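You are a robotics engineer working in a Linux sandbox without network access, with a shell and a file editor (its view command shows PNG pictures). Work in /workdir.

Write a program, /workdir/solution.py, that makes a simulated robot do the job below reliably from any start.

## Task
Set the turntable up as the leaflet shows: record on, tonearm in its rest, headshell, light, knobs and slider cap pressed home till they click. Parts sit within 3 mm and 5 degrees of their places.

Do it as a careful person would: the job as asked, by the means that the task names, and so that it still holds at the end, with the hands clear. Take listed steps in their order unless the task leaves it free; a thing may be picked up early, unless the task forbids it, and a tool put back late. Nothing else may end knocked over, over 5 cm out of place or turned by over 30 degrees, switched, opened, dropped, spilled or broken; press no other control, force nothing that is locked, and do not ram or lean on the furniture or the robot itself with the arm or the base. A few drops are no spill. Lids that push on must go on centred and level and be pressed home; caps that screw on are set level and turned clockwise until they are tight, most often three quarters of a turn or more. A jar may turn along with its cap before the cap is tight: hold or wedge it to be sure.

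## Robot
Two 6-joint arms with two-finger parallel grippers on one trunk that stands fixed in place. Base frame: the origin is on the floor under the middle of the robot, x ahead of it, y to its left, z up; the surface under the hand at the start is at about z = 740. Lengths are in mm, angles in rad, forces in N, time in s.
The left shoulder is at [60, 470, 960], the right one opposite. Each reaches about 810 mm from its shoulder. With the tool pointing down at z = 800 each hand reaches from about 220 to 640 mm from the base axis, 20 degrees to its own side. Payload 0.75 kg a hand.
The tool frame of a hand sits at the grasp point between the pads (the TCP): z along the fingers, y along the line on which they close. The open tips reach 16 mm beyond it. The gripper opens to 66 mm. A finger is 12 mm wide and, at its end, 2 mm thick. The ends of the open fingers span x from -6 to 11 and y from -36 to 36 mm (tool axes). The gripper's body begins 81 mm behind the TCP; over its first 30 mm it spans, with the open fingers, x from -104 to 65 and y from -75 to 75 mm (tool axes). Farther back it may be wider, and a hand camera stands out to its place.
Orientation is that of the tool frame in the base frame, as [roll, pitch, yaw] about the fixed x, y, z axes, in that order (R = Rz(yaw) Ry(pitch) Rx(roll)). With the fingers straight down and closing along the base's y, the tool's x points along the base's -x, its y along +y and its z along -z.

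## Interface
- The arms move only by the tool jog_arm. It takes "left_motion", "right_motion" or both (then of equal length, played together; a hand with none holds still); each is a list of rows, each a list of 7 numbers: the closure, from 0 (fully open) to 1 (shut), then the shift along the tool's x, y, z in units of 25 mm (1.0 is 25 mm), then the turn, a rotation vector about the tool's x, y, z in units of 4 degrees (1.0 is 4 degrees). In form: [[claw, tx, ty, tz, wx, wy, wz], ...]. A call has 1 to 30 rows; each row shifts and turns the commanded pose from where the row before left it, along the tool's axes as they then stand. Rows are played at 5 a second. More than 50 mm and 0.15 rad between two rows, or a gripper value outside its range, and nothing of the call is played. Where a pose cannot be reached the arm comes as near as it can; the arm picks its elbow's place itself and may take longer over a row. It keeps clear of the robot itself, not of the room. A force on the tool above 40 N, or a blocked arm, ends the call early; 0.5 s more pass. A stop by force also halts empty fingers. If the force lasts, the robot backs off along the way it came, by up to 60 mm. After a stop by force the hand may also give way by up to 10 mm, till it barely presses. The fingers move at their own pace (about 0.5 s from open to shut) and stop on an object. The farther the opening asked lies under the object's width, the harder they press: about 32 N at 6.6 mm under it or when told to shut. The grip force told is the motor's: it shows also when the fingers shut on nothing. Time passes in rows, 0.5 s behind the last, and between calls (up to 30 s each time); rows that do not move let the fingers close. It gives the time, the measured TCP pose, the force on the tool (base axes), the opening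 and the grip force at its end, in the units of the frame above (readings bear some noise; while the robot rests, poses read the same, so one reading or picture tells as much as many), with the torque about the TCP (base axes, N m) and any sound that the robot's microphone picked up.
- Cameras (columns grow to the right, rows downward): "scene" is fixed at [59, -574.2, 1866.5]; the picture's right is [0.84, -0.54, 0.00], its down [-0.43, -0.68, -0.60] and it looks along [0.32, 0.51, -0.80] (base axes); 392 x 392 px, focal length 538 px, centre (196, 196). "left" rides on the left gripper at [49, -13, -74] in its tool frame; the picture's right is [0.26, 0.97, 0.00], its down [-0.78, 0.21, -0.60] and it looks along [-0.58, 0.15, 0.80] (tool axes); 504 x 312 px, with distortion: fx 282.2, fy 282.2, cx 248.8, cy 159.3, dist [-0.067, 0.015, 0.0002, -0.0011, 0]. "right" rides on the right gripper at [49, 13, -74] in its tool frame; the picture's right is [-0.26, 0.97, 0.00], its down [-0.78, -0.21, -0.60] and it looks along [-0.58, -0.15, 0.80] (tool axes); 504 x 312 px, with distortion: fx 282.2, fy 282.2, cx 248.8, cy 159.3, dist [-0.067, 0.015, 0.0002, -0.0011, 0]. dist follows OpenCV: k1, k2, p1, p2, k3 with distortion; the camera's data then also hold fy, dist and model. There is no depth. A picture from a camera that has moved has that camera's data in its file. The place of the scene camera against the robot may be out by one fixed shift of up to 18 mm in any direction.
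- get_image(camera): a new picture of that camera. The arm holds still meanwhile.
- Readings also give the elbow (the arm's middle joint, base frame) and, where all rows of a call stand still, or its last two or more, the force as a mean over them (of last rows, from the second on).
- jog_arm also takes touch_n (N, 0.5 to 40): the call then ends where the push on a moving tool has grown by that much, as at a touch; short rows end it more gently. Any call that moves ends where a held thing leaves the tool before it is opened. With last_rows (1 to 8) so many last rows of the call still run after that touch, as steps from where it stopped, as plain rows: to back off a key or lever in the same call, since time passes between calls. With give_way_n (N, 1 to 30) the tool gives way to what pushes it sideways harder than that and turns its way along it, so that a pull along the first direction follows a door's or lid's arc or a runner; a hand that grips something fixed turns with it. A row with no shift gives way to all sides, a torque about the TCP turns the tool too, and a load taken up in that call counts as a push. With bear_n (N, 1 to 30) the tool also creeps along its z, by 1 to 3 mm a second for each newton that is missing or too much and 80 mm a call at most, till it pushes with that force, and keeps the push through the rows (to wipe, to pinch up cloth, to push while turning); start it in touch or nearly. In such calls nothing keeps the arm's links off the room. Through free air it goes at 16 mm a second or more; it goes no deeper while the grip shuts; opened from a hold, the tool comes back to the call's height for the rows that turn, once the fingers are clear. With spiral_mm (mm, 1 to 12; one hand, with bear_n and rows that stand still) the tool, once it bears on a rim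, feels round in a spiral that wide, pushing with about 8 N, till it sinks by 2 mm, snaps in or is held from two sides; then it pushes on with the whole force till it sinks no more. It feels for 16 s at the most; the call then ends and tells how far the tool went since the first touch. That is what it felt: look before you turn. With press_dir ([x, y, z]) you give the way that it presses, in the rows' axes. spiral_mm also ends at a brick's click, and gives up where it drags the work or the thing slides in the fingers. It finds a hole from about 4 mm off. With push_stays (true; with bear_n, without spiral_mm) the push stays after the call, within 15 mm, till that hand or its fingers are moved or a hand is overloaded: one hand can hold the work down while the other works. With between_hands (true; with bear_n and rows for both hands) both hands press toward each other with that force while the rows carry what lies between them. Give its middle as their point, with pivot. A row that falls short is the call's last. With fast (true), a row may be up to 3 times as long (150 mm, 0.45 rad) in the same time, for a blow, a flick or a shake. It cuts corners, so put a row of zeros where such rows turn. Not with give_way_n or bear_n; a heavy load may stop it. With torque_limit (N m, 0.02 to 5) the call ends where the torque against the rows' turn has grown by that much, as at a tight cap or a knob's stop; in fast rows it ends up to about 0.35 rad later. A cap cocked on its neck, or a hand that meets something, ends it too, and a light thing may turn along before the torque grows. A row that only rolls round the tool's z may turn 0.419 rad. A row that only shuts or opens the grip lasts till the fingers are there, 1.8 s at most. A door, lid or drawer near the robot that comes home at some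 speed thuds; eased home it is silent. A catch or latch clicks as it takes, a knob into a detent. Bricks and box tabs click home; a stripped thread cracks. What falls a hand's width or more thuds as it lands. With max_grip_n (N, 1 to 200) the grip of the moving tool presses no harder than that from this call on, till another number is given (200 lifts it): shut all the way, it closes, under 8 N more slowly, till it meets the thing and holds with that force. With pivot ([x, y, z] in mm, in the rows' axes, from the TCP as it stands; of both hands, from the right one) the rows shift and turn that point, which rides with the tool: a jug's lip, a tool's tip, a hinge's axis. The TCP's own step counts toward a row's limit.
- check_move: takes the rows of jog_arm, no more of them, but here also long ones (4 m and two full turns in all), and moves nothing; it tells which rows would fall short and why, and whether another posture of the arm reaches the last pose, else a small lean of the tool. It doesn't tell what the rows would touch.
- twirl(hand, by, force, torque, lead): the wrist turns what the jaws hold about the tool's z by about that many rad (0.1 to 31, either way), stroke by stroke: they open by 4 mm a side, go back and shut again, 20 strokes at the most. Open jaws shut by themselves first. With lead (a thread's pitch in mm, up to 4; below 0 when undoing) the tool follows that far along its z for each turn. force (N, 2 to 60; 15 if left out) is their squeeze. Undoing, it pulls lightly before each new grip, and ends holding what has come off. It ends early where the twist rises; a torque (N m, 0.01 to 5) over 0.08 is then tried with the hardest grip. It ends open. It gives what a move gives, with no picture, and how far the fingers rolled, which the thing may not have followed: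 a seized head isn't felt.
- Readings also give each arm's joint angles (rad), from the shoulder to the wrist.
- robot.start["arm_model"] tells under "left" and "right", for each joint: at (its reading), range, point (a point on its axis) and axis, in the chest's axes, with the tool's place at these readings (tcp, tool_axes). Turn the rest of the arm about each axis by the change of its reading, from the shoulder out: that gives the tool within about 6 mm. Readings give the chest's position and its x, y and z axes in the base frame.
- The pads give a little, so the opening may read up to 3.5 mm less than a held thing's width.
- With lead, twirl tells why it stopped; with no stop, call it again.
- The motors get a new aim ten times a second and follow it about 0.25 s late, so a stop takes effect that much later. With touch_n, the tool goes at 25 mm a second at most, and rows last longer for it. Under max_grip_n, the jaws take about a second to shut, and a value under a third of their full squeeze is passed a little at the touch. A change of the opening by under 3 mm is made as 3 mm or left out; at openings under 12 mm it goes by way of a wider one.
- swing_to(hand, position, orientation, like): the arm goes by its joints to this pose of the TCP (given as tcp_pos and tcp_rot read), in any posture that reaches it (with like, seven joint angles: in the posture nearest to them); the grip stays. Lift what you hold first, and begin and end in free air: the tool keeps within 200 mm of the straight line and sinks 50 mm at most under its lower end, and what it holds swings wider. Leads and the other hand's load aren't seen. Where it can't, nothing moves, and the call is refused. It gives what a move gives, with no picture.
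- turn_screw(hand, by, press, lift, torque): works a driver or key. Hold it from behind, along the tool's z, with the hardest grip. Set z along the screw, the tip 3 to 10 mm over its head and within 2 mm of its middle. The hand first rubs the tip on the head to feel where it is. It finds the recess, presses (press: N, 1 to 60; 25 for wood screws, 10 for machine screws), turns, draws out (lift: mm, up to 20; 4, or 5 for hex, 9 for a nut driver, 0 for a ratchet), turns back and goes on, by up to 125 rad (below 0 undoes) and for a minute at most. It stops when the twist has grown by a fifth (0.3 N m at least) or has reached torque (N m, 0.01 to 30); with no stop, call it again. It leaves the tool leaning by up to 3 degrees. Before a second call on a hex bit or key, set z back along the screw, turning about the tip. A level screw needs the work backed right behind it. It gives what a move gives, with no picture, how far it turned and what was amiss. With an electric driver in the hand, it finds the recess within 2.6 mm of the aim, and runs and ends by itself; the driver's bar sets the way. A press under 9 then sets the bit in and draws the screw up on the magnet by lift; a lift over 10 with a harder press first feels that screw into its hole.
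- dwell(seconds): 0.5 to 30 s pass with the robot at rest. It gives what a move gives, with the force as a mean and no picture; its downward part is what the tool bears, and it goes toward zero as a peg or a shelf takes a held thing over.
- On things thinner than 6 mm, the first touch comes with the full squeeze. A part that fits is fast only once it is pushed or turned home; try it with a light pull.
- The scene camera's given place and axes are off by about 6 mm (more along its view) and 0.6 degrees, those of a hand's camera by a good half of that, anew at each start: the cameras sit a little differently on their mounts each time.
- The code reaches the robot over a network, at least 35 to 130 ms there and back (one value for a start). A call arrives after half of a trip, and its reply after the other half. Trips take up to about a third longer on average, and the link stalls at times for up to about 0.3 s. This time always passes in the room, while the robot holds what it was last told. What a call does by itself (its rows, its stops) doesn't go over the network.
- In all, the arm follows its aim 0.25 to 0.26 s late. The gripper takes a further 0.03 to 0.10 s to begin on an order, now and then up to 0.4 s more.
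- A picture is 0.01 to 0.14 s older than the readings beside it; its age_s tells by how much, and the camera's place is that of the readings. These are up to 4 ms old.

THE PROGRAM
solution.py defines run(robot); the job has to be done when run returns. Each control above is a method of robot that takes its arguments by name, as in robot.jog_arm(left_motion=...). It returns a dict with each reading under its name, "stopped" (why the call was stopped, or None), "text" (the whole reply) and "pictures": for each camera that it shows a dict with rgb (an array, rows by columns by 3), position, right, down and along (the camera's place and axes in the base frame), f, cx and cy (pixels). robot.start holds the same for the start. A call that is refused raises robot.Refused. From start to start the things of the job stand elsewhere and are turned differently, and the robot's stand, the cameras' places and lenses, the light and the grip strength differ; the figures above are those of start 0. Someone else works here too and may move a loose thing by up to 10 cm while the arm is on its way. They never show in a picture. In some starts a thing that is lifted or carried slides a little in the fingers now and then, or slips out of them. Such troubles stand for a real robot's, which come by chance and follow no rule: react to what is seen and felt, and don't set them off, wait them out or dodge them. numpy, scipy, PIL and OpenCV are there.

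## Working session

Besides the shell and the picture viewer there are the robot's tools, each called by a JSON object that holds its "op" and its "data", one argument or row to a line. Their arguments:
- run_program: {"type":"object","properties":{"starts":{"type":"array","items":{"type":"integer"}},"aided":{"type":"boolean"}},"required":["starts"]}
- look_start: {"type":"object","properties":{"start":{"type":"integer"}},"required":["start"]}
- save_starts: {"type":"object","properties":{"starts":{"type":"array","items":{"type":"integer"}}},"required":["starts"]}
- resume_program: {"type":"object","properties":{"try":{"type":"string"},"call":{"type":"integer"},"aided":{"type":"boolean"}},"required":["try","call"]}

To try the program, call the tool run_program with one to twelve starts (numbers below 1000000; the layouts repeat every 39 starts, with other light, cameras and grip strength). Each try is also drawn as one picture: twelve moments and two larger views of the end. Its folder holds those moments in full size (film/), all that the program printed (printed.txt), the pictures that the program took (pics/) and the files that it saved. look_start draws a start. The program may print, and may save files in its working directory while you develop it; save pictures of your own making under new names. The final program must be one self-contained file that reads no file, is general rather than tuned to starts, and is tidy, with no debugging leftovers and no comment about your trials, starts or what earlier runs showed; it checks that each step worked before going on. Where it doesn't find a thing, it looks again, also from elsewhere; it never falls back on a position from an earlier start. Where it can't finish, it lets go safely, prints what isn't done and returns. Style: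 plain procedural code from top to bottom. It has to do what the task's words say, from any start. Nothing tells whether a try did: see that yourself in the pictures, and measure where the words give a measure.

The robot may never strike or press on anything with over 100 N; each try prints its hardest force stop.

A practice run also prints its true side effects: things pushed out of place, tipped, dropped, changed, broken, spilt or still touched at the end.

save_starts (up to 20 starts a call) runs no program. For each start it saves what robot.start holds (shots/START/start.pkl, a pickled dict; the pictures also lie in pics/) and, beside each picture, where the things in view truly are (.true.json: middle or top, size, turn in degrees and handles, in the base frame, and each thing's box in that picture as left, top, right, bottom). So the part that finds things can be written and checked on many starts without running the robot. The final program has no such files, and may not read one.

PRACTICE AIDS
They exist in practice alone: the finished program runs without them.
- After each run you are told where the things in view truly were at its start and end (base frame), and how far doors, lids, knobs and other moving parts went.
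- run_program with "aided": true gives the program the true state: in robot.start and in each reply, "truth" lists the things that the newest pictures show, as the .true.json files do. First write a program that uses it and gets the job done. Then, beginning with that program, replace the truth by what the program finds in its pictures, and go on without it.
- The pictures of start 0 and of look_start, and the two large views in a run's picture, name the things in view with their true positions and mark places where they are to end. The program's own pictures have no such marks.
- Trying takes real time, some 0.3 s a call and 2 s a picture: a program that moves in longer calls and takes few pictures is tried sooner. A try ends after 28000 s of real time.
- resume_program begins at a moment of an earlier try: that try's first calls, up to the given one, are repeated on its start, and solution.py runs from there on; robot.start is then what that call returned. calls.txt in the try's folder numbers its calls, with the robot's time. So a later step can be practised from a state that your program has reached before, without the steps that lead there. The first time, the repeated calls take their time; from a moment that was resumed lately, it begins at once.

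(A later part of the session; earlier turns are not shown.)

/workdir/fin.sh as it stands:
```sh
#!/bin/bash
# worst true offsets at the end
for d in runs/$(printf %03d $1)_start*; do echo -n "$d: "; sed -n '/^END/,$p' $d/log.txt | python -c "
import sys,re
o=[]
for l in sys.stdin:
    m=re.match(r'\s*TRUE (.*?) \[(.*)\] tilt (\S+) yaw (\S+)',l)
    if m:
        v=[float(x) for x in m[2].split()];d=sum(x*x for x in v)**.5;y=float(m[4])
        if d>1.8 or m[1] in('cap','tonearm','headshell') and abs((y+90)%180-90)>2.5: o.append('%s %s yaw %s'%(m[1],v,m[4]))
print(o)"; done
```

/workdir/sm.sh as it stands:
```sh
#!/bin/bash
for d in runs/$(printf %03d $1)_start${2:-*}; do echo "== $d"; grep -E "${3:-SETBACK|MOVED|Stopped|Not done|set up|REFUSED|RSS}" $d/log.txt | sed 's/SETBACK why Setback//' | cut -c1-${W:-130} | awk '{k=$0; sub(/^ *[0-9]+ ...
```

{"op": "run_program", "data": {
  "starts": [245,246,247,248,249,250,251,252,253,254,255,256],
  "aided": true
}}

```text
start 245: the program ran to its end; ended at 1133 s after 674 calls; force stops 0; side effects: none; picture: runs/048_start245/film.png
truly, at the start (base frame, mm): turntable base middle [541.0, 132.0, 780.0], turned -88.0 degrees; spindle hub middle [354.0, 282.0, 761.0], turned 12.0 degrees; platter middle [408.0, 429.0, 747.0], turned -177.0 degrees; slipmat middle [614.0, 414.0, 832.0], turned -73.0 degrees; single adapter middle [375.0, 49.0, 748.0], turned -144.0 degrees; vinyl record middle [670.0, 432.0, 835.0], turned -73.0 degrees; tonearm middle [592.0, -73.0, 753.0], turned -85.0 degrees; counterweight middle [577.0, -166.0, 770.0], turned -89.0 degrees; headshell middle [392.0, -83.0, 749.0], turned -95.0 degrees; target light middle [480.0, -231.0, 747.0], turned -64.0 degrees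; red knob middle [312.0, 107.0, 749.0], turned -115.0 degrees; yellow knob middle [289.0, -66.0, 749.0], turned 2.0 degrees; blue knob middle [451.0, -290.0, 749.0], turned 63.0 degrees; slider cap middle [352.0, -123.0, 747.0], turned 71.0 degrees; parts block middle [602.0, -165.0, 750.0], turned -89.0 degrees
truly, at the end (base frame, mm): turntable base middle [537.0, 132.0, 780.0], turned -89.0 degrees; spindle hub middle [549.0, 197.0, 808.0], turned -97.0 degrees; single adapter middle [548.0, 197.0, 817.0], turned 167.0 degrees; vinyl record middle [548.0, 197.0, 810.0], turned 28.0 degrees; tonearm middle [563.0, 75.0, 810.0], turned -89.0 degrees; counterweight middle [617.0, 75.0, 816.0], turned 91.0 degrees; headshell middle [470.0, 74.0, 812.0], turned -89.0 degrees; target light middle [453.0, 127.0, 813.0], turned -146.0 degrees; red knob middle [611.0, 7.0, 797.0], turned 159.0 degrees; yellow knob middle [561.0, 7.0, 797.0], turned -5.0 degrees; blue knob middle [511.0, 6.0, 797.0], turned 0.0 degrees; slider cap middle [459.0, 5.0, 796.0], turned -91.0 degrees

start 246: the program ran to its end; ended at 979 s after 618 calls; force stops 0; side effects: none; picture: runs/048_start246/film.png
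truly, at the start (base frame, mm): turntable base middle [405.0, -74.0, 780.0], turned -90.0 degrees; spindle hub middle [228.0, 132.0, 761.0], turned 85.0 degrees; platter middle [288.0, 291.0, 747.0], turned -60.0 degrees; slipmat middle [462.0, 227.0, 832.0], turned -97.0 degrees; single adapter middle [210.0, 13.0, 748.0], turned -129.0 degrees; vinyl record middle [519.0, 220.0, 835.0], turned -97.0 degrees; tonearm middle [418.0, -311.0, 753.0], turned -58.0 degrees; counterweight middle [372.0, -412.0, 770.0], turned -95.0 degrees; target light middle [546.0, -267.0, 747.0], turned -81.0 degrees; red knob middle [253.0, -288.0, 749.0], turned -5.0 degrees; yellow knob middle [255.0, -59.0, 749.0], turned -175.0 degrees; blue knob middle [290.0, -425.0, 749.0], turned 66.0 degrees; parts block middle [397.0, -414.0, 750.0], turned -95.0 degrees; record rack middle [491.0, 223.0, 760.0], turned -97.0 degrees
truly, at the end (base frame, mm): turntable base middle [405.0, -74.0, 780.0], turned -90.0 degrees; platter middle [417.0, -10.0, 799.0], turned 120.0 degrees; single adapter middle [416.0, -10.0, 817.0], turned 111.0 degrees; vinyl record middle [416.0, -9.0, 810.0], turned -135.0 degrees; tonearm middle [431.0, -131.0, 810.0], turned -90.0 degrees; counterweight middle [483.0, -131.0, 816.0], turned 90.0 degrees; headshell middle [338.0, -132.0, 812.0], turned -90.0 degrees; target light middle [321.0, -78.0, 813.0], turned -102.0 degrees; red knob middle [478.0, -199.0, 797.0], turned -176.0 degrees; yellow knob middle [428.0, -199.0, 797.0], turned -115.0 degrees; blue knob middle [378.0, -200.0, 797.0], turned 97.0 degrees; slider cap middle [326.0, -200.0, 796.0], turned -91.0 degrees; parts block middle [397.0, -413.0, 750.0], turned -95.0 degrees

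start 247: the program ran to its end; ended at 940 s after 595 calls; force stops 0; side effects: none; picture: runs/048_start247/film.png
truly, at the start (base frame, mm): turntable base middle [415.0, -30.0, 780.0], turned -90.0 degrees; platter middle [283.0, 287.0, 747.0], turned 90.0 degrees; slipmat middle [466.0, 241.0, 832.0], turned -83.0 degrees; vinyl record middle [524.0, 248.0, 835.0], turned -83.0 degrees; tonearm middle [529.0, -249.0, 753.0], turned -73.0 degrees; counterweight middle [496.0, -334.0, 770.0], turned -88.0 degrees; headshell middle [241.0, -140.0, 749.0], turned -97.0 degrees; target light middle [336.0, -255.0, 747.0], turned 80.0 degrees; red knob middle [322.0, -366.0, 749.0], turned 21.0 degrees; yellow knob middle [560.0, -95.0, 749.0], turned -36.0 degrees; blue knob middle [241.0, -80.0, 749.0], turned -101.0 degrees; slider cap middle [329.0, -421.0, 747.0], turned 175.0 degrees; record rack middle [496.0, 245.0, 760.0], turned -83.0 degrees; leaflet middle [704.0, 14.0, 873.0], turned -91.0 degrees; parts block middle [521.0, -332.0, 750.0], turned -88.0 degrees
truly, at the end (base frame, mm): turntable base middle [415.0, -30.0, 780.0], turned -90.0 degrees; spindle hub middle [427.0, 34.0, 808.0], turned 104.0 degrees; single adapter middle [427.0, 34.0, 817.0], turned 130.0 degrees; vinyl record middle [426.0, 34.0, 810.0], turned 30.0 degrees; tonearm middle [440.0, -88.0, 810.0], turned -90.0 degrees; counterweight middle [491.0, -88.0, 816.0], turned 90.0 degrees; headshell middle [347.0, -88.0, 812.0], turned -90.0 degrees; target light middle [331.0, -34.0, 813.0], turned -58.0 degrees; red knob middle [487.0, -156.0, 797.0], turned -96.0 degrees; yellow knob middle [437.0, -156.0, 797.0], turned 21.0 degrees; blue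 knob middle [387.0, -156.0, 797.0], turned -121.0 degrees; slider cap middle [335.0, -156.0, 796.0], turned -90.0 degrees

start 248: the program ran to its end; ended at 1174 s after 693 calls; force stops 0; side effects: none; picture: runs/048_start248/film.png
truly, at the start (base frame, mm): turntable base middle [469.0, -47.0, 780.0], turned 91.0 degrees; spindle hub middle [302.0, -130.0, 761.0], turned 53.0 degrees; platter middle [294.0, 348.0, 747.0], turned 120.0 degrees; slipmat middle [555.0, 236.0, 832.0], turned -83.0 degrees; single adapter middle [229.0, -230.0, 748.0], turned 14.0 degrees; vinyl record middle [612.0, 244.0, 835.0], turned -83.0 degrees; tonearm middle [445.0, -248.0, 753.0], turned -82.0 degrees; counterweight middle [440.0, -323.0, 770.0], turned -89.0 degrees; headshell middle [211.0, -153.0, 749.0], turned -120.0 degrees; target light middle [420.0, -433.0, 747.0], turned 123.0 degrees; red knob middle [292.0, -20.0, 749.0], turned 67.0 degrees; yellow knob middle [379.0, -351.0, 749.0], turned 88.0 degrees; blue knob middle [306.0, 94.0, 749.0], turned -81.0 degrees; slider cap middle [369.0, -401.0, 747.0], turned -105.0 degrees; parts block middle [465.0, -322.0, 750.0], turned -89.0 degrees
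truly, at the end (base frame, mm): turntable base middle [466.0, -48.0, 780.0], turned 92.0 degrees; platter middle [457.0, -112.0, 799.0], turned -29.0 degrees; single adapter middle [457.0, -112.0, 817.0], turned -123.0 degrees; vinyl record middle [456.0, -112.0, 810.0], turned -113.0 degrees; tonearm middle [439.0, 9.0, 810.0], turned 92.0 degrees; counterweight middle [386.0, 7.0, 816.0], turned -88.0 degrees; headshell middle [532.0, 13.0, 812.0], turned 92.0 degrees; target light middle [550.0, -42.0, 813.0], turned -108.0 degrees; red knob middle [390.0, 75.0, 797.0], turned 80.0 degrees; yellow knob middle [440.0, 77.0, 797.0], turned -60.0 degrees; blue knob middle [490.0, 79.0, 797.0], turned 11.0 degrees; slider cap middle [542.0, 80.0, 796.0], turned 92.0 degrees

start 249: the program ran to its end; ended at 1024 s after 599 calls; force stops 0; side effects: none; picture: runs/048_start249/film.png
truly, at the start (base frame, mm): turntable base middle [542.0, -29.0, 780.0], turned -93.0 degrees; spindle hub middle [349.0, 207.0, 761.0], turned 36.0 degrees; platter middle [403.0, 363.0, 747.0], turned 6.0 degrees; slipmat middle [538.0, 256.0, 832.0], turned -83.0 degrees; single adapter middle [368.0, 10.0, 748.0], turned 110.0 degrees; vinyl record middle [596.0, 262.0, 835.0], turned -83.0 degrees; tonearm middle [598.0, -254.0, 753.0], turned -83.0 degrees; counterweight middle [465.0, -335.0, 770.0], turned -90.0 degrees; headshell middle [448.0, -256.0, 749.0], turned -72.0 degrees; target light middle [311.0, -204.0, 747.0], turned 165.0 degrees; red knob middle [358.0, -355.0, 749.0], turned 107.0 degrees; yellow knob middle [335.0, -284.0, 749.0], turned -80.0 degrees; blue knob middle [310.0, -87.0, 749.0], turned -17.0 degrees; slider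 cap middle [473.0, -434.0, 747.0], turned 138.0 degrees; record rack middle [567.0, 259.0, 760.0], turned -83.0 degrees; parts block middle [490.0, -334.0, 750.0], turned -90.0 degrees
truly, at the end (base frame, mm): turntable base middle [542.0, -28.0, 780.0], turned -92.0 degrees; spindle hub middle [556.0, 35.0, 808.0], turned 155.0 degrees; platter middle [556.0, 35.0, 799.0], turned 107.0 degrees; single adapter middle [556.0, 35.0, 817.0], turned 158.0 degrees; vinyl record middle [556.0, 35.0, 810.0], turned 29.0 degrees; tonearm middle [564.0, -87.0, 810.0], turned -93.0 degrees; counterweight middle [617.0, -90.0, 816.0], turned 87.0 degrees; headshell middle [471.0, -83.0, 811.0], turned -93.0 degrees; target light middle [458.0, -29.0, 812.0], turned -25.0 degrees; red knob middle [609.0, -157.0, 797.0], turned -44.0 degrees; yellow knob middle [559.0, -155.0, 797.0], turned 77.0 degrees; blue knob middle [509.0, -153.0, 797.0], turned -39.0 degrees; slider cap middle [457.0, -151.0, 796.0], turned -94.0 degrees

start 250: the program ran to its end; ended at 1177 s after 721 calls; force stops 0; side effects: none; picture: runs/048_start250/film.png
truly, at the start (base frame, mm): turntable base middle [476.0, -38.0, 780.0], turned 91.0 degrees; spindle hub middle [273.0, 117.0, 761.0], turned -67.0 degrees; platter middle [341.0, 301.0, 747.0], turned 130.0 degrees; slipmat middle [501.0, 257.0, 832.0], turned -99.0 degrees; single adapter middle [286.0, 26.0, 748.0], turned 58.0 degrees; vinyl record middle [559.0, 248.0, 835.0], turned -99.0 degrees; tonearm middle [507.0, -241.0, 753.0], turned -95.0 degrees; counterweight middle [541.0, -344.0, 770.0], turned -60.0 degrees; headshell middle [274.0, -194.0, 749.0], turned -126.0 degrees; target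 light middle [375.0, -396.0, 747.0], turned 19.0 degrees; red knob middle [363.0, -246.0, 749.0], turned -94.0 degrees; yellow knob middle [321.0, -272.0, 749.0], turned 80.0 degrees; blue knob middle [329.0, -67.0, 749.0], turned 155.0 degrees; slider cap middle [267.0, -307.0, 747.0], turned -111.0 degrees; parts block middle [562.0, -331.0, 750.0], turned -60.0 degrees; record rack middle [531.0, 252.0, 760.0], turned -99.0 degrees
truly, at the end (base frame, mm): turntable base middle [475.0, -37.0, 780.0], turned 91.0 degrees; single adapter middle [464.0, -101.0, 817.0], turned 30.0 degrees; vinyl record middle [463.0, -101.0, 810.0], turned -125.0 degrees; tonearm middle [449.0, 20.0, 810.0], turned 91.0 degrees; counterweight middle [395.0, 19.0, 816.0], turned -89.0 degrees; headshell middle [542.0, 21.0, 812.0], turned 91.0 degrees; target light middle [559.0, -32.0, 813.0], turned -105.0 degrees; red knob middle [400.0, 87.0, 797.0], turned 166.0 degrees; yellow knob middle [450.0, 88.0, 797.0], turned -68.0 degrees; blue knob middle [500.0, 89.0, 797.0], turned 167.0 degrees; slider cap middle [552.0, 90.0, 796.0], turned 91.0 degrees

start 251: the program ran to its end; ended at 1000 s after 591 calls; force stops 0; side effects: none; picture: runs/048_start251/film.png
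truly, at the start (base frame, mm): turntable base middle [445.0, -78.0, 780.0], turned -90.0 degrees; spindle hub middle [263.0, -23.0, 761.0], turned -104.0 degrees; platter middle [305.0, 213.0, 747.0], turned -2.0 degrees; slipmat middle [448.0, 250.0, 832.0], turned -99.0 degrees; single adapter middle [209.0, -241.0, 748.0], turned -154.0 degrees; vinyl record middle [506.0, 241.0, 835.0], turned -99.0 degrees; tonearm middle [485.0, -323.0, 753.0], turned -104.0 degrees; counterweight middle [423.0, -417.0, 770.0], turned -99.0 degrees; headshell middle [268.0, -303.0, 749.0], turned -120.0 degrees; target light middle [264.0, -452.0, 747.0], turned 32.0 degrees; red knob middle [293.0, -130.0, 749.0], turned -139.0 degrees; yellow knob middle [207.0, -173.0, 749.0], turned -110.0 degrees; blue knob middle [238.0, -126.0, 749.0], turned 29.0 degrees; slider cap middle [434.0, -511.0, 747.0], turned 179.0 degrees; parts block middle [448.0, -421.0, 750.0], turned -99.0 degrees; record rack middle [477.0, 245.0, 760.0], turned -99.0 degrees
truly, at the end (base frame, mm): turntable base middle [445.0, -78.0, 780.0], turned -90.0 degrees; spindle hub middle [456.0, -14.0, 808.0], turned -164.0 degrees; single adapter middle [456.0, -14.0, 817.0], turned 74.0 degrees; vinyl record middle [456.0, -14.0, 810.0], turned -140.0 degrees; tonearm middle [470.0, -136.0, 810.0], turned -89.0 degrees; counterweight middle [523.0, -136.0, 816.0], turned 91.0 degrees; headshell middle [377.0, -137.0, 812.0], turned -90.0 degrees; target light middle [360.0, -83.0, 813.0], turned -97.0 degrees; red knob middle [517.0, -204.0, 797.0], turned 90.0 degrees; yellow knob middle [467.0, -204.0, 797.0], turned 109.0 degrees; blue knob middle [417.0, -205.0, 797.0], turned -1.0 degrees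; slider cap middle [365.0, -205.0, 796.0], turned -89.0 degrees

start 252: the program ran to its end; ended at 1021 s after 634 calls; force stops 0; side effects: none; picture: runs/048_start252/film.png
truly, at the start (base frame, mm): turntable base middle [439.0, 122.0, 780.0], turned -87.0 degrees; spindle hub middle [245.0, 296.0, 761.0], turned -76.0 degrees; platter middle [295.0, 468.0, 747.0], turned -18.0 degrees; slipmat middle [522.0, 414.0, 832.0], turned -120.0 degrees; single adapter middle [282.0, 107.0, 748.0], turned -92.0 degrees; vinyl record middle [573.0, 386.0, 835.0], turned -120.0 degrees; tonearm middle [433.0, -81.0, 753.0], turned -86.0 degrees; counterweight middle [479.0, -161.0, 770.0], turned -118.0 degrees; headshell middle [311.0, -124.0, 749.0], turned -82.0 degrees; target light middle [653.0, -245.0, 747.0], turned 162.0 degrees; red knob middle [254.0, 169.0, 749.0], turned 107.0 degrees; yellow knob middle [229.0, 227.0, 749.0], turned 67.0 degrees; blue knob middle [417.0, -252.0, 749.0], turned -165.0 degrees; slider cap middle [208.0, 35.0, 747.0], turned -48.0 degrees; parts block middle [501.0, -172.0, 750.0], turned -118.0 degrees; record rack middle [548.0, 400.0, 760.0], turned -120.0 degrees
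truly, at the end (base frame, mm): turntable base middle [468.0, 113.0, 780.0], turned -88.0 degrees; spindle hub middle [477.0, 177.0, 808.0], turned 128.0 degrees; platter middle [478.0, 177.0, 799.0], turned 93.0 degrees; single adapter middle [477.0, 177.0, 817.0], turned 19.0 degrees; vinyl record middle [477.0, 178.0, 810.0], turned 42.0 degrees; tonearm middle [495.0, 56.0, 810.0], turned -88.0 degrees; counterweight middle [547.0, 58.0, 816.0], turned -88.0 degrees; headshell middle [402.0, 53.0, 812.0], turned -88.0 degrees; target light middle [384.0, 105.0, 813.0], turned -85.0 degrees; red knob middle [544.0, -11.0, 797.0], turned 45.0 degrees; yellow knob middle [494.0, -12.0, 797.0], turned -99.0 degrees; blue knob middle [444.0, -14.0, 797.0], turned 87.0 degrees; slider cap middle [392.0, -16.0, 796.0], turned -88.0 degrees

start 253: the program ran to its end; ended at 1076 s after 649 calls; force stops 0; side effects: none; picture: runs/048_start253/film.png
truly, at the start (base frame, mm): turntable base middle [415.0, -16.0, 780.0], turned -91.0 degrees; spindle hub middle [240.0, 180.0, 761.0], turned -3.0 degrees; platter middle [272.0, 332.0, 747.0], turned 172.0 degrees; slipmat middle [451.0, 254.0, 832.0], turned -78.0 degrees; single adapter middle [251.0, -73.0, 748.0], turned 142.0 degrees; vinyl record middle [508.0, 266.0, 835.0], turned -78.0 degrees; tonearm middle [476.0, -231.0, 753.0], turned -96.0 degrees; counterweight middle [469.0, -317.0, 770.0], turned -115.0 degrees; headshell middle [249.0, -129.0, 749.0], turned -83.0 degrees; target light middle [574.0, -64.0, 747.0], turned -118.0 degrees; red knob middle [324.0, -318.0, 749.0], turned -87.0 degrees; yellow knob middle [213.0, 68.0, 749.0], turned -92.0 degrees; blue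 knob middle [267.0, 81.0, 749.0], turned -35.0 degrees; slider cap middle [285.0, -263.0, 747.0], turned 26.0 degrees; record rack middle [480.0, 260.0, 760.0], turned -78.0 degrees; leaflet middle [690.0, -8.0, 873.0], turned -84.0 degrees
truly, at the end (base frame, mm): turntable base middle [389.0, -36.0, 780.0], turned -82.0 degrees; spindle hub middle [393.0, 29.0, 808.0], turned -124.0 degrees; platter middle [393.0, 29.0, 799.0], turned 15.0 degrees; single adapter middle [393.0, 29.0, 817.0], turned -142.0 degrees; vinyl record middle [394.0, 29.0, 810.0], turned 43.0 degrees; tonearm middle [422.0, -90.0, 810.0], turned -83.0 degrees; counterweight middle [473.0, -83.0, 816.0], turned -83.0 degrees; headshell middle [330.0, -101.0, 812.0], turned -83.0 degrees; target light middle [307.0, -51.0, 813.0], turned -102.0 degrees; red knob middle [478.0, -151.0, 797.0], turned 52.0 degrees; yellow knob middle [428.0, -158.0, 797.0], turned -4.0 degrees; blue knob middle [379.0, -164.0, 797.0], turned -34.0 degrees; slider cap middle [327.0, -171.0, 796.0], turned -83.0 degrees

start 254: the program ran to its end; ended at 1010 s after 626 calls; force stops 0; side effects: none; picture: runs/048_start254/film.png
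truly, at the start (base frame, mm): turntable base middle [418.0, 128.0, 780.0], turned -89.0 degrees; spindle hub middle [233.0, 237.0, 761.0], turned -153.0 degrees; platter middle [307.0, 402.0, 747.0], turned 82.0 degrees; slipmat middle [530.0, 411.0, 832.0], turned -99.0 degrees; single adapter middle [260.0, 164.0, 748.0], turned -84.0 degrees; vinyl record middle [588.0, 402.0, 835.0], turned -99.0 degrees; tonearm middle [485.0, -78.0, 753.0], turned -92.0 degrees; counterweight middle [456.0, -169.0, 770.0], turned -88.0 degrees; headshell middle [213.0, -66.0, 749.0], turned -114.0 degrees; target light middle [309.0, -193.0, 747.0], turned -37.0 degrees; red knob middle [344.0, -299.0, 749.0], turned -110.0 degrees; yellow knob middle [220.0, 37.0, 749.0], turned 151.0 degrees; blue knob middle [372.0, -177.0, 749.0], turned -50.0 degrees; slider cap middle [447.0, -259.0, 747.0], turned 11.0 degrees; parts block middle [481.0, -167.0, 750.0], turned -88.0 degrees; leaflet middle [719.0, -11.0, 873.0], turned -98.0 degrees
truly, at the end (base frame, mm): turntable base middle [418.0, 128.0, 780.0], turned -89.0 degrees; single adapter middle [429.0, 193.0, 817.0], turned 117.0 degrees; vinyl record middle [429.0, 193.0, 810.0], turned 26.0 degrees; tonearm middle [443.0, 70.0, 810.0], turned -89.0 degrees; counterweight middle [496.0, 72.0, 816.0], turned -89.0 degrees; headshell middle [350.0, 68.0, 812.0], turned -89.0 degrees; target light middle [334.0, 123.0, 813.0], turned -78.0 degrees; red knob middle [491.0, 3.0, 797.0], turned 100.0 degrees; yellow knob middle [441.0, 3.0, 797.0], turned -108.0 degrees; blue knob middle [392.0, 2.0, 797.0], turned 170.0 degrees; slider cap middle [340.0, 1.0, 796.0], turned -89.0 degrees

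start 255: the program ran to its end; ended at 947 s after 620 calls; force stops 0; side effects: none; picture: runs/048_start255/film.png
truly, at the start (base frame, mm): turntable base middle [500.0, 20.0, 780.0], turned -88.0 degrees; spindle hub middle [306.0, 164.0, 761.0], turned 56.0 degrees; platter middle [339.0, 311.0, 747.0], turned -6.0 degrees; slipmat middle [580.0, 327.0, 832.0], turned -116.0 degrees; single adapter middle [293.0, 32.0, 748.0], turned -75.0 degrees; vinyl record middle [632.0, 301.0, 835.0], turned -116.0 degrees; tonearm middle [481.0, -184.0, 753.0], turned -97.0 degrees; counterweight middle [508.0, -273.0, 770.0], turned -90.0 degrees; headshell middle [429.0, -251.0, 749.0], turned -119.0 degrees; target light middle [630.0, -310.0, 747.0], turned 119.0 degrees; red knob middle [356.0, -191.0, 749.0], turned 180.0 degrees; yellow knob middle [396.0, -343.0, 749.0], turned -126.0 degrees; blue knob middle [338.0, -62.0, 749.0], turned 178.0 degrees; slider cap middle [327.0, -244.0, 747.0], turned 26.0 degrees
truly, at the end (base frame, mm): turntable base middle [499.0, 19.0, 780.0], turned -89.0 degrees; spindle hub middle [509.0, 84.0, 808.0], turned -66.0 degrees; platter middle [509.0, 84.0, 799.0], turned 130.0 degrees; single adapter middle [509.0, 84.0, 817.0], turned -5.0 degrees; vinyl record middle [509.0, 84.0, 810.0], turned -176.0 degrees; tonearm middle [526.0, -38.0, 810.0], turned -89.0 degrees; counterweight middle [578.0, -37.0, 816.0], turned -89.0 degrees; headshell middle [433.0, -40.0, 812.0], turned -89.0 degrees; target light middle [415.0, 13.0, 813.0], turned -162.0 degrees; red knob middle [574.0, -105.0, 797.0], turned 61.0 degrees; yellow knob middle [524.0, -106.0, 797.0], turned 106.0 degrees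; blue knob middle [474.0, -107.0, 797.0], turned 170.0 degrees; slider cap middle [422.0, -109.0, 796.0], turned -89.0 degrees

start 256: the program ran to its end; ended at 924 s after 588 calls; force stops 0; side effects: none; picture: runs/048_start256/film.png
truly, at the start (base frame, mm): turntable base middle [442.0, 6.0, 780.0], turned -91.0 degrees; spindle hub middle [240.0, 128.0, 761.0], turned 78.0 degrees; platter middle [282.0, 285.0, 747.0], turned 108.0 degrees; slipmat middle [447.0, 305.0, 832.0], turned -107.0 degrees; single adapter middle [200.0, -68.0, 748.0], turned -95.0 degrees; vinyl record middle [503.0, 288.0, 835.0], turned -107.0 degrees; tonearm middle [438.0, -193.0, 753.0], turned -92.0 degrees; counterweight middle [452.0, -261.0, 770.0], turned -97.0 degrees; headshell middle [277.0, -151.0, 749.0], turned -114.0 degrees; target light middle [634.0, -287.0, 747.0], turned -180.0 degrees; red knob middle [266.0, 10.0, 749.0], turned 27.0 degrees; yellow knob middle [267.0, -260.0, 749.0], turned 137.0 degrees; blue knob middle [336.0, -266.0, 749.0], turned 12.0 degrees; slider cap middle [408.0, -326.0, 747.0], turned -94.0 degrees; parts block middle [477.0, -263.0, 750.0], turned -97.0 degrees; record rack middle [475.0, 296.0, 760.0], turned -107.0 degrees
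truly, at the end (base frame, mm): turntable base middle [442.0, 6.0, 780.0], turned -91.0 degrees; spindle hub middle [456.0, 69.0, 808.0], turned -62.0 degrees; single adapter middle [456.0, 70.0, 817.0], turned 45.0 degrees; vinyl record middle [455.0, 70.0, 810.0], turned 45.0 degrees; tonearm middle [466.0, -53.0, 810.0], turned -91.0 degrees; counterweight middle [518.0, -54.0, 816.0], turned 89.0 degrees; headshell middle [373.0, -50.0, 811.0], turned -92.0 degrees; target light middle [358.0, 3.0, 813.0], turned -113.0 degrees; red knob middle [512.0, -122.0, 797.0], turned -2.0 degrees; yellow knob middle [462.0, -121.0, 797.0], turned -85.0 degrees
```

```bash
cd /workdir; ./sm.sh 48 '*' "SETBACK|MOVED|Stopped|Not done|set up|CRASH|look again|towed|force on"; ./fin.sh 48; grep -h "swing refused" runs/048*/log.txt | sed 's/.*why //' | sed 's/[0-9]\+/N/g' | sort | uniq -c | sort -rn | cut -c1-330
```

```text
== runs/048_start245
     MOVED 479 yellow knob [37. -4.  1.] turn 1 tilt 0
     MOVED 480 yellow knob [17. -2. -1.] turn -1 tilt 0
 483  823 SETBACK why Missing('yellow knob')
The turntable is set up.
== runs/048_start246
The turntable is set up.
== runs/048_start247
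The turntable is set up.
== runs/048_start248
     MOVED 292 turntable base [-3. -2.  0.] turn 1 tilt 0
     MOVED 325 tonearm [0. 0. 4.] turn 2 tilt 89
 568  977 SETBACK why Missing('cap')
The turntable is set up.
== runs/048_start249
     MOVED 537 target light [68. 18.  0.] turn -89 tilt 90
 540  933 SETBACK why Missing('light')
The turntable is set up.
== runs/048_start250
 674 1107 ("the part doesn't go in")
The turntable is set up.
== runs/048_start251
The turntable is set up.
== runs/048_start252
     MOVED 90 turntable base [29. -9.  0.] turn -1 tilt 0
 104  143 SETBACK why Missing('base')
The turntable is set up.
== runs/048_start253
 565  918 towed thing base wanted [-28.2 -28.3 -0.0] way [-24.6 -20.0 0.0] turn 8.5
The turntable is set up.
== runs/048_start254
     MOVED 322 tonearm [-1.  1. -4.] turn -3 tilt 90
The turntable is set up.
== runs/048_start255
The turntable is set up.
== runs/048_start256
 286  449 ('the hand was stopped')
     MOVED 372 tonearm [-1.  1. -4.] turn -2 tilt 90
The turntable is set up.
runs/048_start245: []
runs/048_start246: ['tonearm [-1.0, 1.5, -0.85] yaw 0']
runs/048_start247: ['counterweight [0.0, -2.0, -0.3] yaw -180']
runs/048_start248: []
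runs/048_start249: ['headshell [-0.56, -0.89, -1.83] yaw -1']
runs/048_start250: []
runs/048_start251: []
runs/048_start252: []
runs/048_start253: ['record [0.33, 2.0, 0.5] yaw 125', 'headshell [-1.84, 0.68, -0.83] yaw -1']
runs/048_start254: []
runs/048_start255: ['tonearm [-0.54, 1.5, -0.85] yaw 0']
runs/048_start256: ['headshell [-0.8, 0.14, -1.83] yaw -1']
     56 it found no way there; nothing moved
```

```bash
cd /workdir && grep -B10 -A12 "hand was stopped" runs/048_start256/log.txt | cut -c1-190; echo; grep -B14 -A6 "MOVED 292" runs/048_start248/log.txt | cut -c1-150; echo; grep -B12 -A6 "MOVED 325" runs/048_start248/log.txt | cut -c1-150; echo;  grep -B8 -A14 "Missing('cap')" runs/048_start248/log.txt | cut -c1-150; echo; grep -B12 -A22 "doesn't go in" runs/048_start250/log.txt | cut -c1-150
```

```text
 278  438 base v59 support 0.93 count 291 surprise 0.7
 278  438 tonearm v59 support 0.94 count 240 surprise 1.1
 278  438 result off [-0.2 0.2 -2.4] tilt 2.3
     TRUE tonearm [-0.43  0.51 -0.85] tilt 90 yaw 0
SNAP 278 counterweight
 278  438 PLAN counterweight 1.3 R15/25(cam above)
 282  442 counterweight v60 support 0.95 count 74 surprise 1.2
 284  445 settled miss [0.6 0.1 -0.4 0.1 -0.1 -0.1]
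 285  446 shut width 26.9 wanted 28 miss [-1.1 -0.4 -0.2 -0.5 0.1 0.2]
     call 286 jog_arm stopped in row 7 (right hand): the held thing left the tool; the commanded pose is now the measured one 
 286  449 SETBACK why Setback('the hand was stopped')
 291  455 base v61 support 0.97 count 313 surprise 0.7
 291  455 PLAN counterweight 1.3 R15/25(cam above)
 295  463 counterweight v62 support 0.98 count 85 surprise 1.2
 299  469 settled miss [0.2 -0.4 0.8 -0.2 0.2 0.0]
 300  470 shut width 26.3 wanted 28 miss [1.4 -0.5 0.8 -0.2 -0.1 0.0]
 302  472 counterweight v63 support 0.90 count 109 surprise 0.7
 302  472 hold change [0.4 -0.0 0.4 0.1 1.7 -0.1]
 306  478 base v64 support 0.90 count 92 surprise 0.5
 312  486 base v65 support 0.88 count 233 surprise 1.0
 313  486 counterweight v66 support 0.92 count 114 surprise 0.7
 313  486 hold change [-0.1 0.2 -0.1 -0.0 0.3 0.3]
 313  486 base v66 support 0.79 count 50 surprise 0.6

 272  453 hold change [-0.9 0.7 1.2 1.3 -0.6 -4.5]
 272  453 PLAN tonearm 4.2 R30/30(cam above)
 273  456 swing refused q [0.4 0.5 1.3 0.3 1.6 0.7] to [1.1 1.2 0.3 -0.6 1.7 -1.5] why it found no way there; nothing moved
 279  480 base v61 support 0.98 count 335 surprise 7.3
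 279  480 base v61 support 0.98 count 340 surprise 1.6
 281  482 tonearm v62 support 0.92 count 168 surprise 0.9
 281  482 hold change [-0.5 -0.3 0.5 0.7 0.9 0.0]
 281  482 base v62 support 0.95 count 233 surprise 8.2
 281  482 base v62 support 0.96 count 227 surprise 1.3
 283  486 close miss [0.1 -0.4 0.8 -0.1 0.0 -0.2]
 285  490 stuck goal 4.9 left 11.4 miss [-1.0 0.0 -0.0 -0.6 0.4 0.1]
 287  498 stuck goal 5.6 left 11.1 miss [-0.9 -0.9 -0.0 -0.3 0.3 -0.1]
 289  507 stuck goal 5.3 left 9.6 miss [-1.1 -0.4 -0.0 -0.4 0.5 0.2]
 292  517 stuck goal 0 left 6.4 miss [-1.8 -1.1 -0.0 -0.5 0.3 0.4]
     MOVED 292 turntable base [-3. -2.  0.] turn 1 tilt 0
 294  525 in left -0.3 miss [2.7 2.1 0.3 0.4 -0.5 0.1]
 296  529 press n 5.0 left -0.3 miss [2.6 2.0 0.3 0.2 -0.4 0.4] force [-3.9 -3.6 3.8]
 300  535 base v63 support 0.97 count 374 surprise 10.0
 300  535 base v63 support 0.97 count 376 surprise 1.8
 300  535 tonearm v63 support 0.90 count 180 surprise 1.1
 300  535 result off [0.1 0.0 0.0] tilt 0.3

 310  550 shut width 27.0 wanted 28 miss [0.4 0.2 1.0 -0.3 0.2 -0.1]
 312  552 counterweight v65 support 0.84 count 127 surprise 0.9
 312  552 hold change [-0.2 -0.4 0.2 -0.0 1.5 -0.4]
 316  557 base v66 support 0.93 count 162 surprise 2.4
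 318  559 counterweight v67 support 0.80 count 126 surprise 0.3
 318  559 hold change [-0.1 0.0 0.0 -0.0 0.4 0.1]
 318  559 base v67 support 0.93 count 157 surprise 1.2
 318  559 tonearm v67 support 0.93 count 215 surprise 0.6
 318  559 host change [-0.1 0.1 -0.1 -0.2 0.6 -0.0]
 320  563 close miss [1.1 0.3 0.4 0.2 0.0 0.0]
 323  568 stuck goal 15.3 left 19.2 miss [0.0 -0.8 -1.6 0.1 0.1 -0.1]
 325  576 stuck goal 7.3 left 10.9 miss [0.0 -0.6 -0.8 -0.2 -0.1 -0.1]
     MOVED 325 tonearm [0. 0. 4.] turn 2 tilt 89
 326  583 in left 2.1 miss [2.1 1.9 -2.5 -0.6 0.8 0.7]
 327  583 counterweight v68 support 0.78 count 100 surprise 1.6
 327  583 hold change [-0.6 0.2 0.1 0.3 3.0 1.8]
 327  583 base v68 support 0.95 count 205 surprise 0.9
 327  583 tonearm v68 support 0.65 count 174 surprise 2.4
 327  583 host change [-0.2 0.4 0.0 0.6 -1.4 1.3]

 551  952 hold change [0.5 -0.5 0.0 0.6 -1.8 -0.4]
 555  958 cap v101 support 0.86 count 43 surprise 1.0
 555  958 hold change [-0.4 0.3 0.0 -0.6 1.5 0.5]
 557  962 down miss [0.7 -1.9 1.0 -0.5 -0.1 0.2]
 561  968 cap v102 support 0.89 count 63 surprise 0.4
 561  968 PLAN cap 4.0 L22/67(cam below)
 568  977 cap v103 support 0.00 count 61 surprise 0.0
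 568  977 cap v103 support 0.00 count 61 surprise 0.0
 568  977 SETBACK why Missing('cap')
 572  984 base v104 support 1.00 count 36 surprise 0.8
 575  986 base v105 support 1.00 count 40 surprise 0.4
 578  990 base v106 support 0.73 count 236 surprise 1.0
 582  996 base v107 support 0.93 count 42 surprise 1.6
 585  999 base v108 support 0.86 count 109 surprise 1.8
 589 1004 base v109 support 0.93 count 173 surprise 0.5
 592 1008 cap v110 support 1.00 count 67 surprise 0.8
 592 1008 cap v110 support 0.72 count 85 surprise 0.7
 595 1013 cap v111 support 0.98 count 85 surprise 0.4
 595 1013 cap v111 support 0.76 count 71 surprise 0.4
 595 1013 ends votes [89.2 52.9]
 595 1013 PLAN cap 4.2 L45/45(cam above)
 601 1023 cap v112 support 0.98 count 95 surprise 1.7
 603 1027 settled miss [0.2 -0.4 0.8 -0.2 -0.0 -0.2]

 650 1063 base v113 support 0.00 count 0 surprise 0.0
 654 1068 base v114 support 0.84 count 330 surprise 1.6
 659 1077 base v115 support 0.93 count 170 surprise 1.9
 660 1077 light v116 support 0.89 count 85 surprise 0.7
 660 1077 hold change [0.1 0.0 0.4 0.1 0.1 0.1]
 660 1077 base v116 support 0.00 count 0 surprise 0.0
 660 1077 light v115 support 0.87 count 55 surprise 0.7
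 660 1077 aside change [0.4 -0.0 0.4 -0.1 -1.4 -0.0]
 669 1089 close miss [0.7 0.1 1.6 -0.1 -0.2 -0.1]
 670 1090 stuck goal 4.9 left 10.6 miss [-1.7 -1.1 0.0 -0.5 0.5 -0.1]
 672 1099 stuck goal 2.4 left 8.3 miss [-0.7 -0.9 0.0 -0.1 0.5 0.2]
 674 1107 stuck goal 2.3 left 8.0 miss [-0.9 -0.9 0.0 -0.2 0.4 -0.1]
 674 1107 SETBACK why Setback("the part doesn't go in")
 677 1111 light v117 support 0.95 count 87 surprise 0.7
 677 1111 hold change [-0.2 -0.0 0.3 0.1 0.5 0.3]
 677 1111 PLAN light 1.7 R54/54(cam below)
 682 1119 base v118 support 0.81 count 36 surprise 1.5
 685 1122 base v119 support 0.84 count 335 surprise 1.3
 689 1129 base v120 support 0.91 count 340 surprise 1.6
 690 1129 light v121 support 0.97 count 87 surprise 0.5
 690 1129 hold change [0.4 0.0 0.1 0.1 0.5 -0.1]
 690 1129 base v121 support 0.84 count 73 surprise 1.5
 690 1129 light v120 support 0.94 count 53 surprise 0.7
 690 1129 aside change [-0.2 0.0 -1.8 0.0 0.9 -0.1]
 692 1133 close miss [0.3 0.0 -0.8 0.1 -0.0 -0.1]
 694 1136 stuck goal 3.8 left 9.6 miss [-0.8 -0.3 0.0 -0.3 0.1 -0.0]
 696 1145 stuck goal 2.0 left 7.9 miss [-0.8 -0.4 0.0 -0.5 -0.0 0.3]
 697 1151 in left 5.5 miss [0.2 2.3 -5.5 0.1 -0.4 -0.1]
     call 702 jog_arm heard: snap snap
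 702 1159 press n 15.0 left -0.2 miss [-0.3 1.4 0.2 0.3 -0.1 0.1] force [0.1 -1.8 11.0]
 706 1165 base v122 support 0.90 count 202 surprise 1.5
 706 1165 light v122 support 0.96 count 98 surprise 0.8
 706 1165 result off [-0.7 0.2 0.5] tilt 0.9
     TRUE light [-0.49 -0.07  0.7 ] tilt 1 yaw 164
 709 1169 base v123 support 0.89 count 323 surprise 1.0
```

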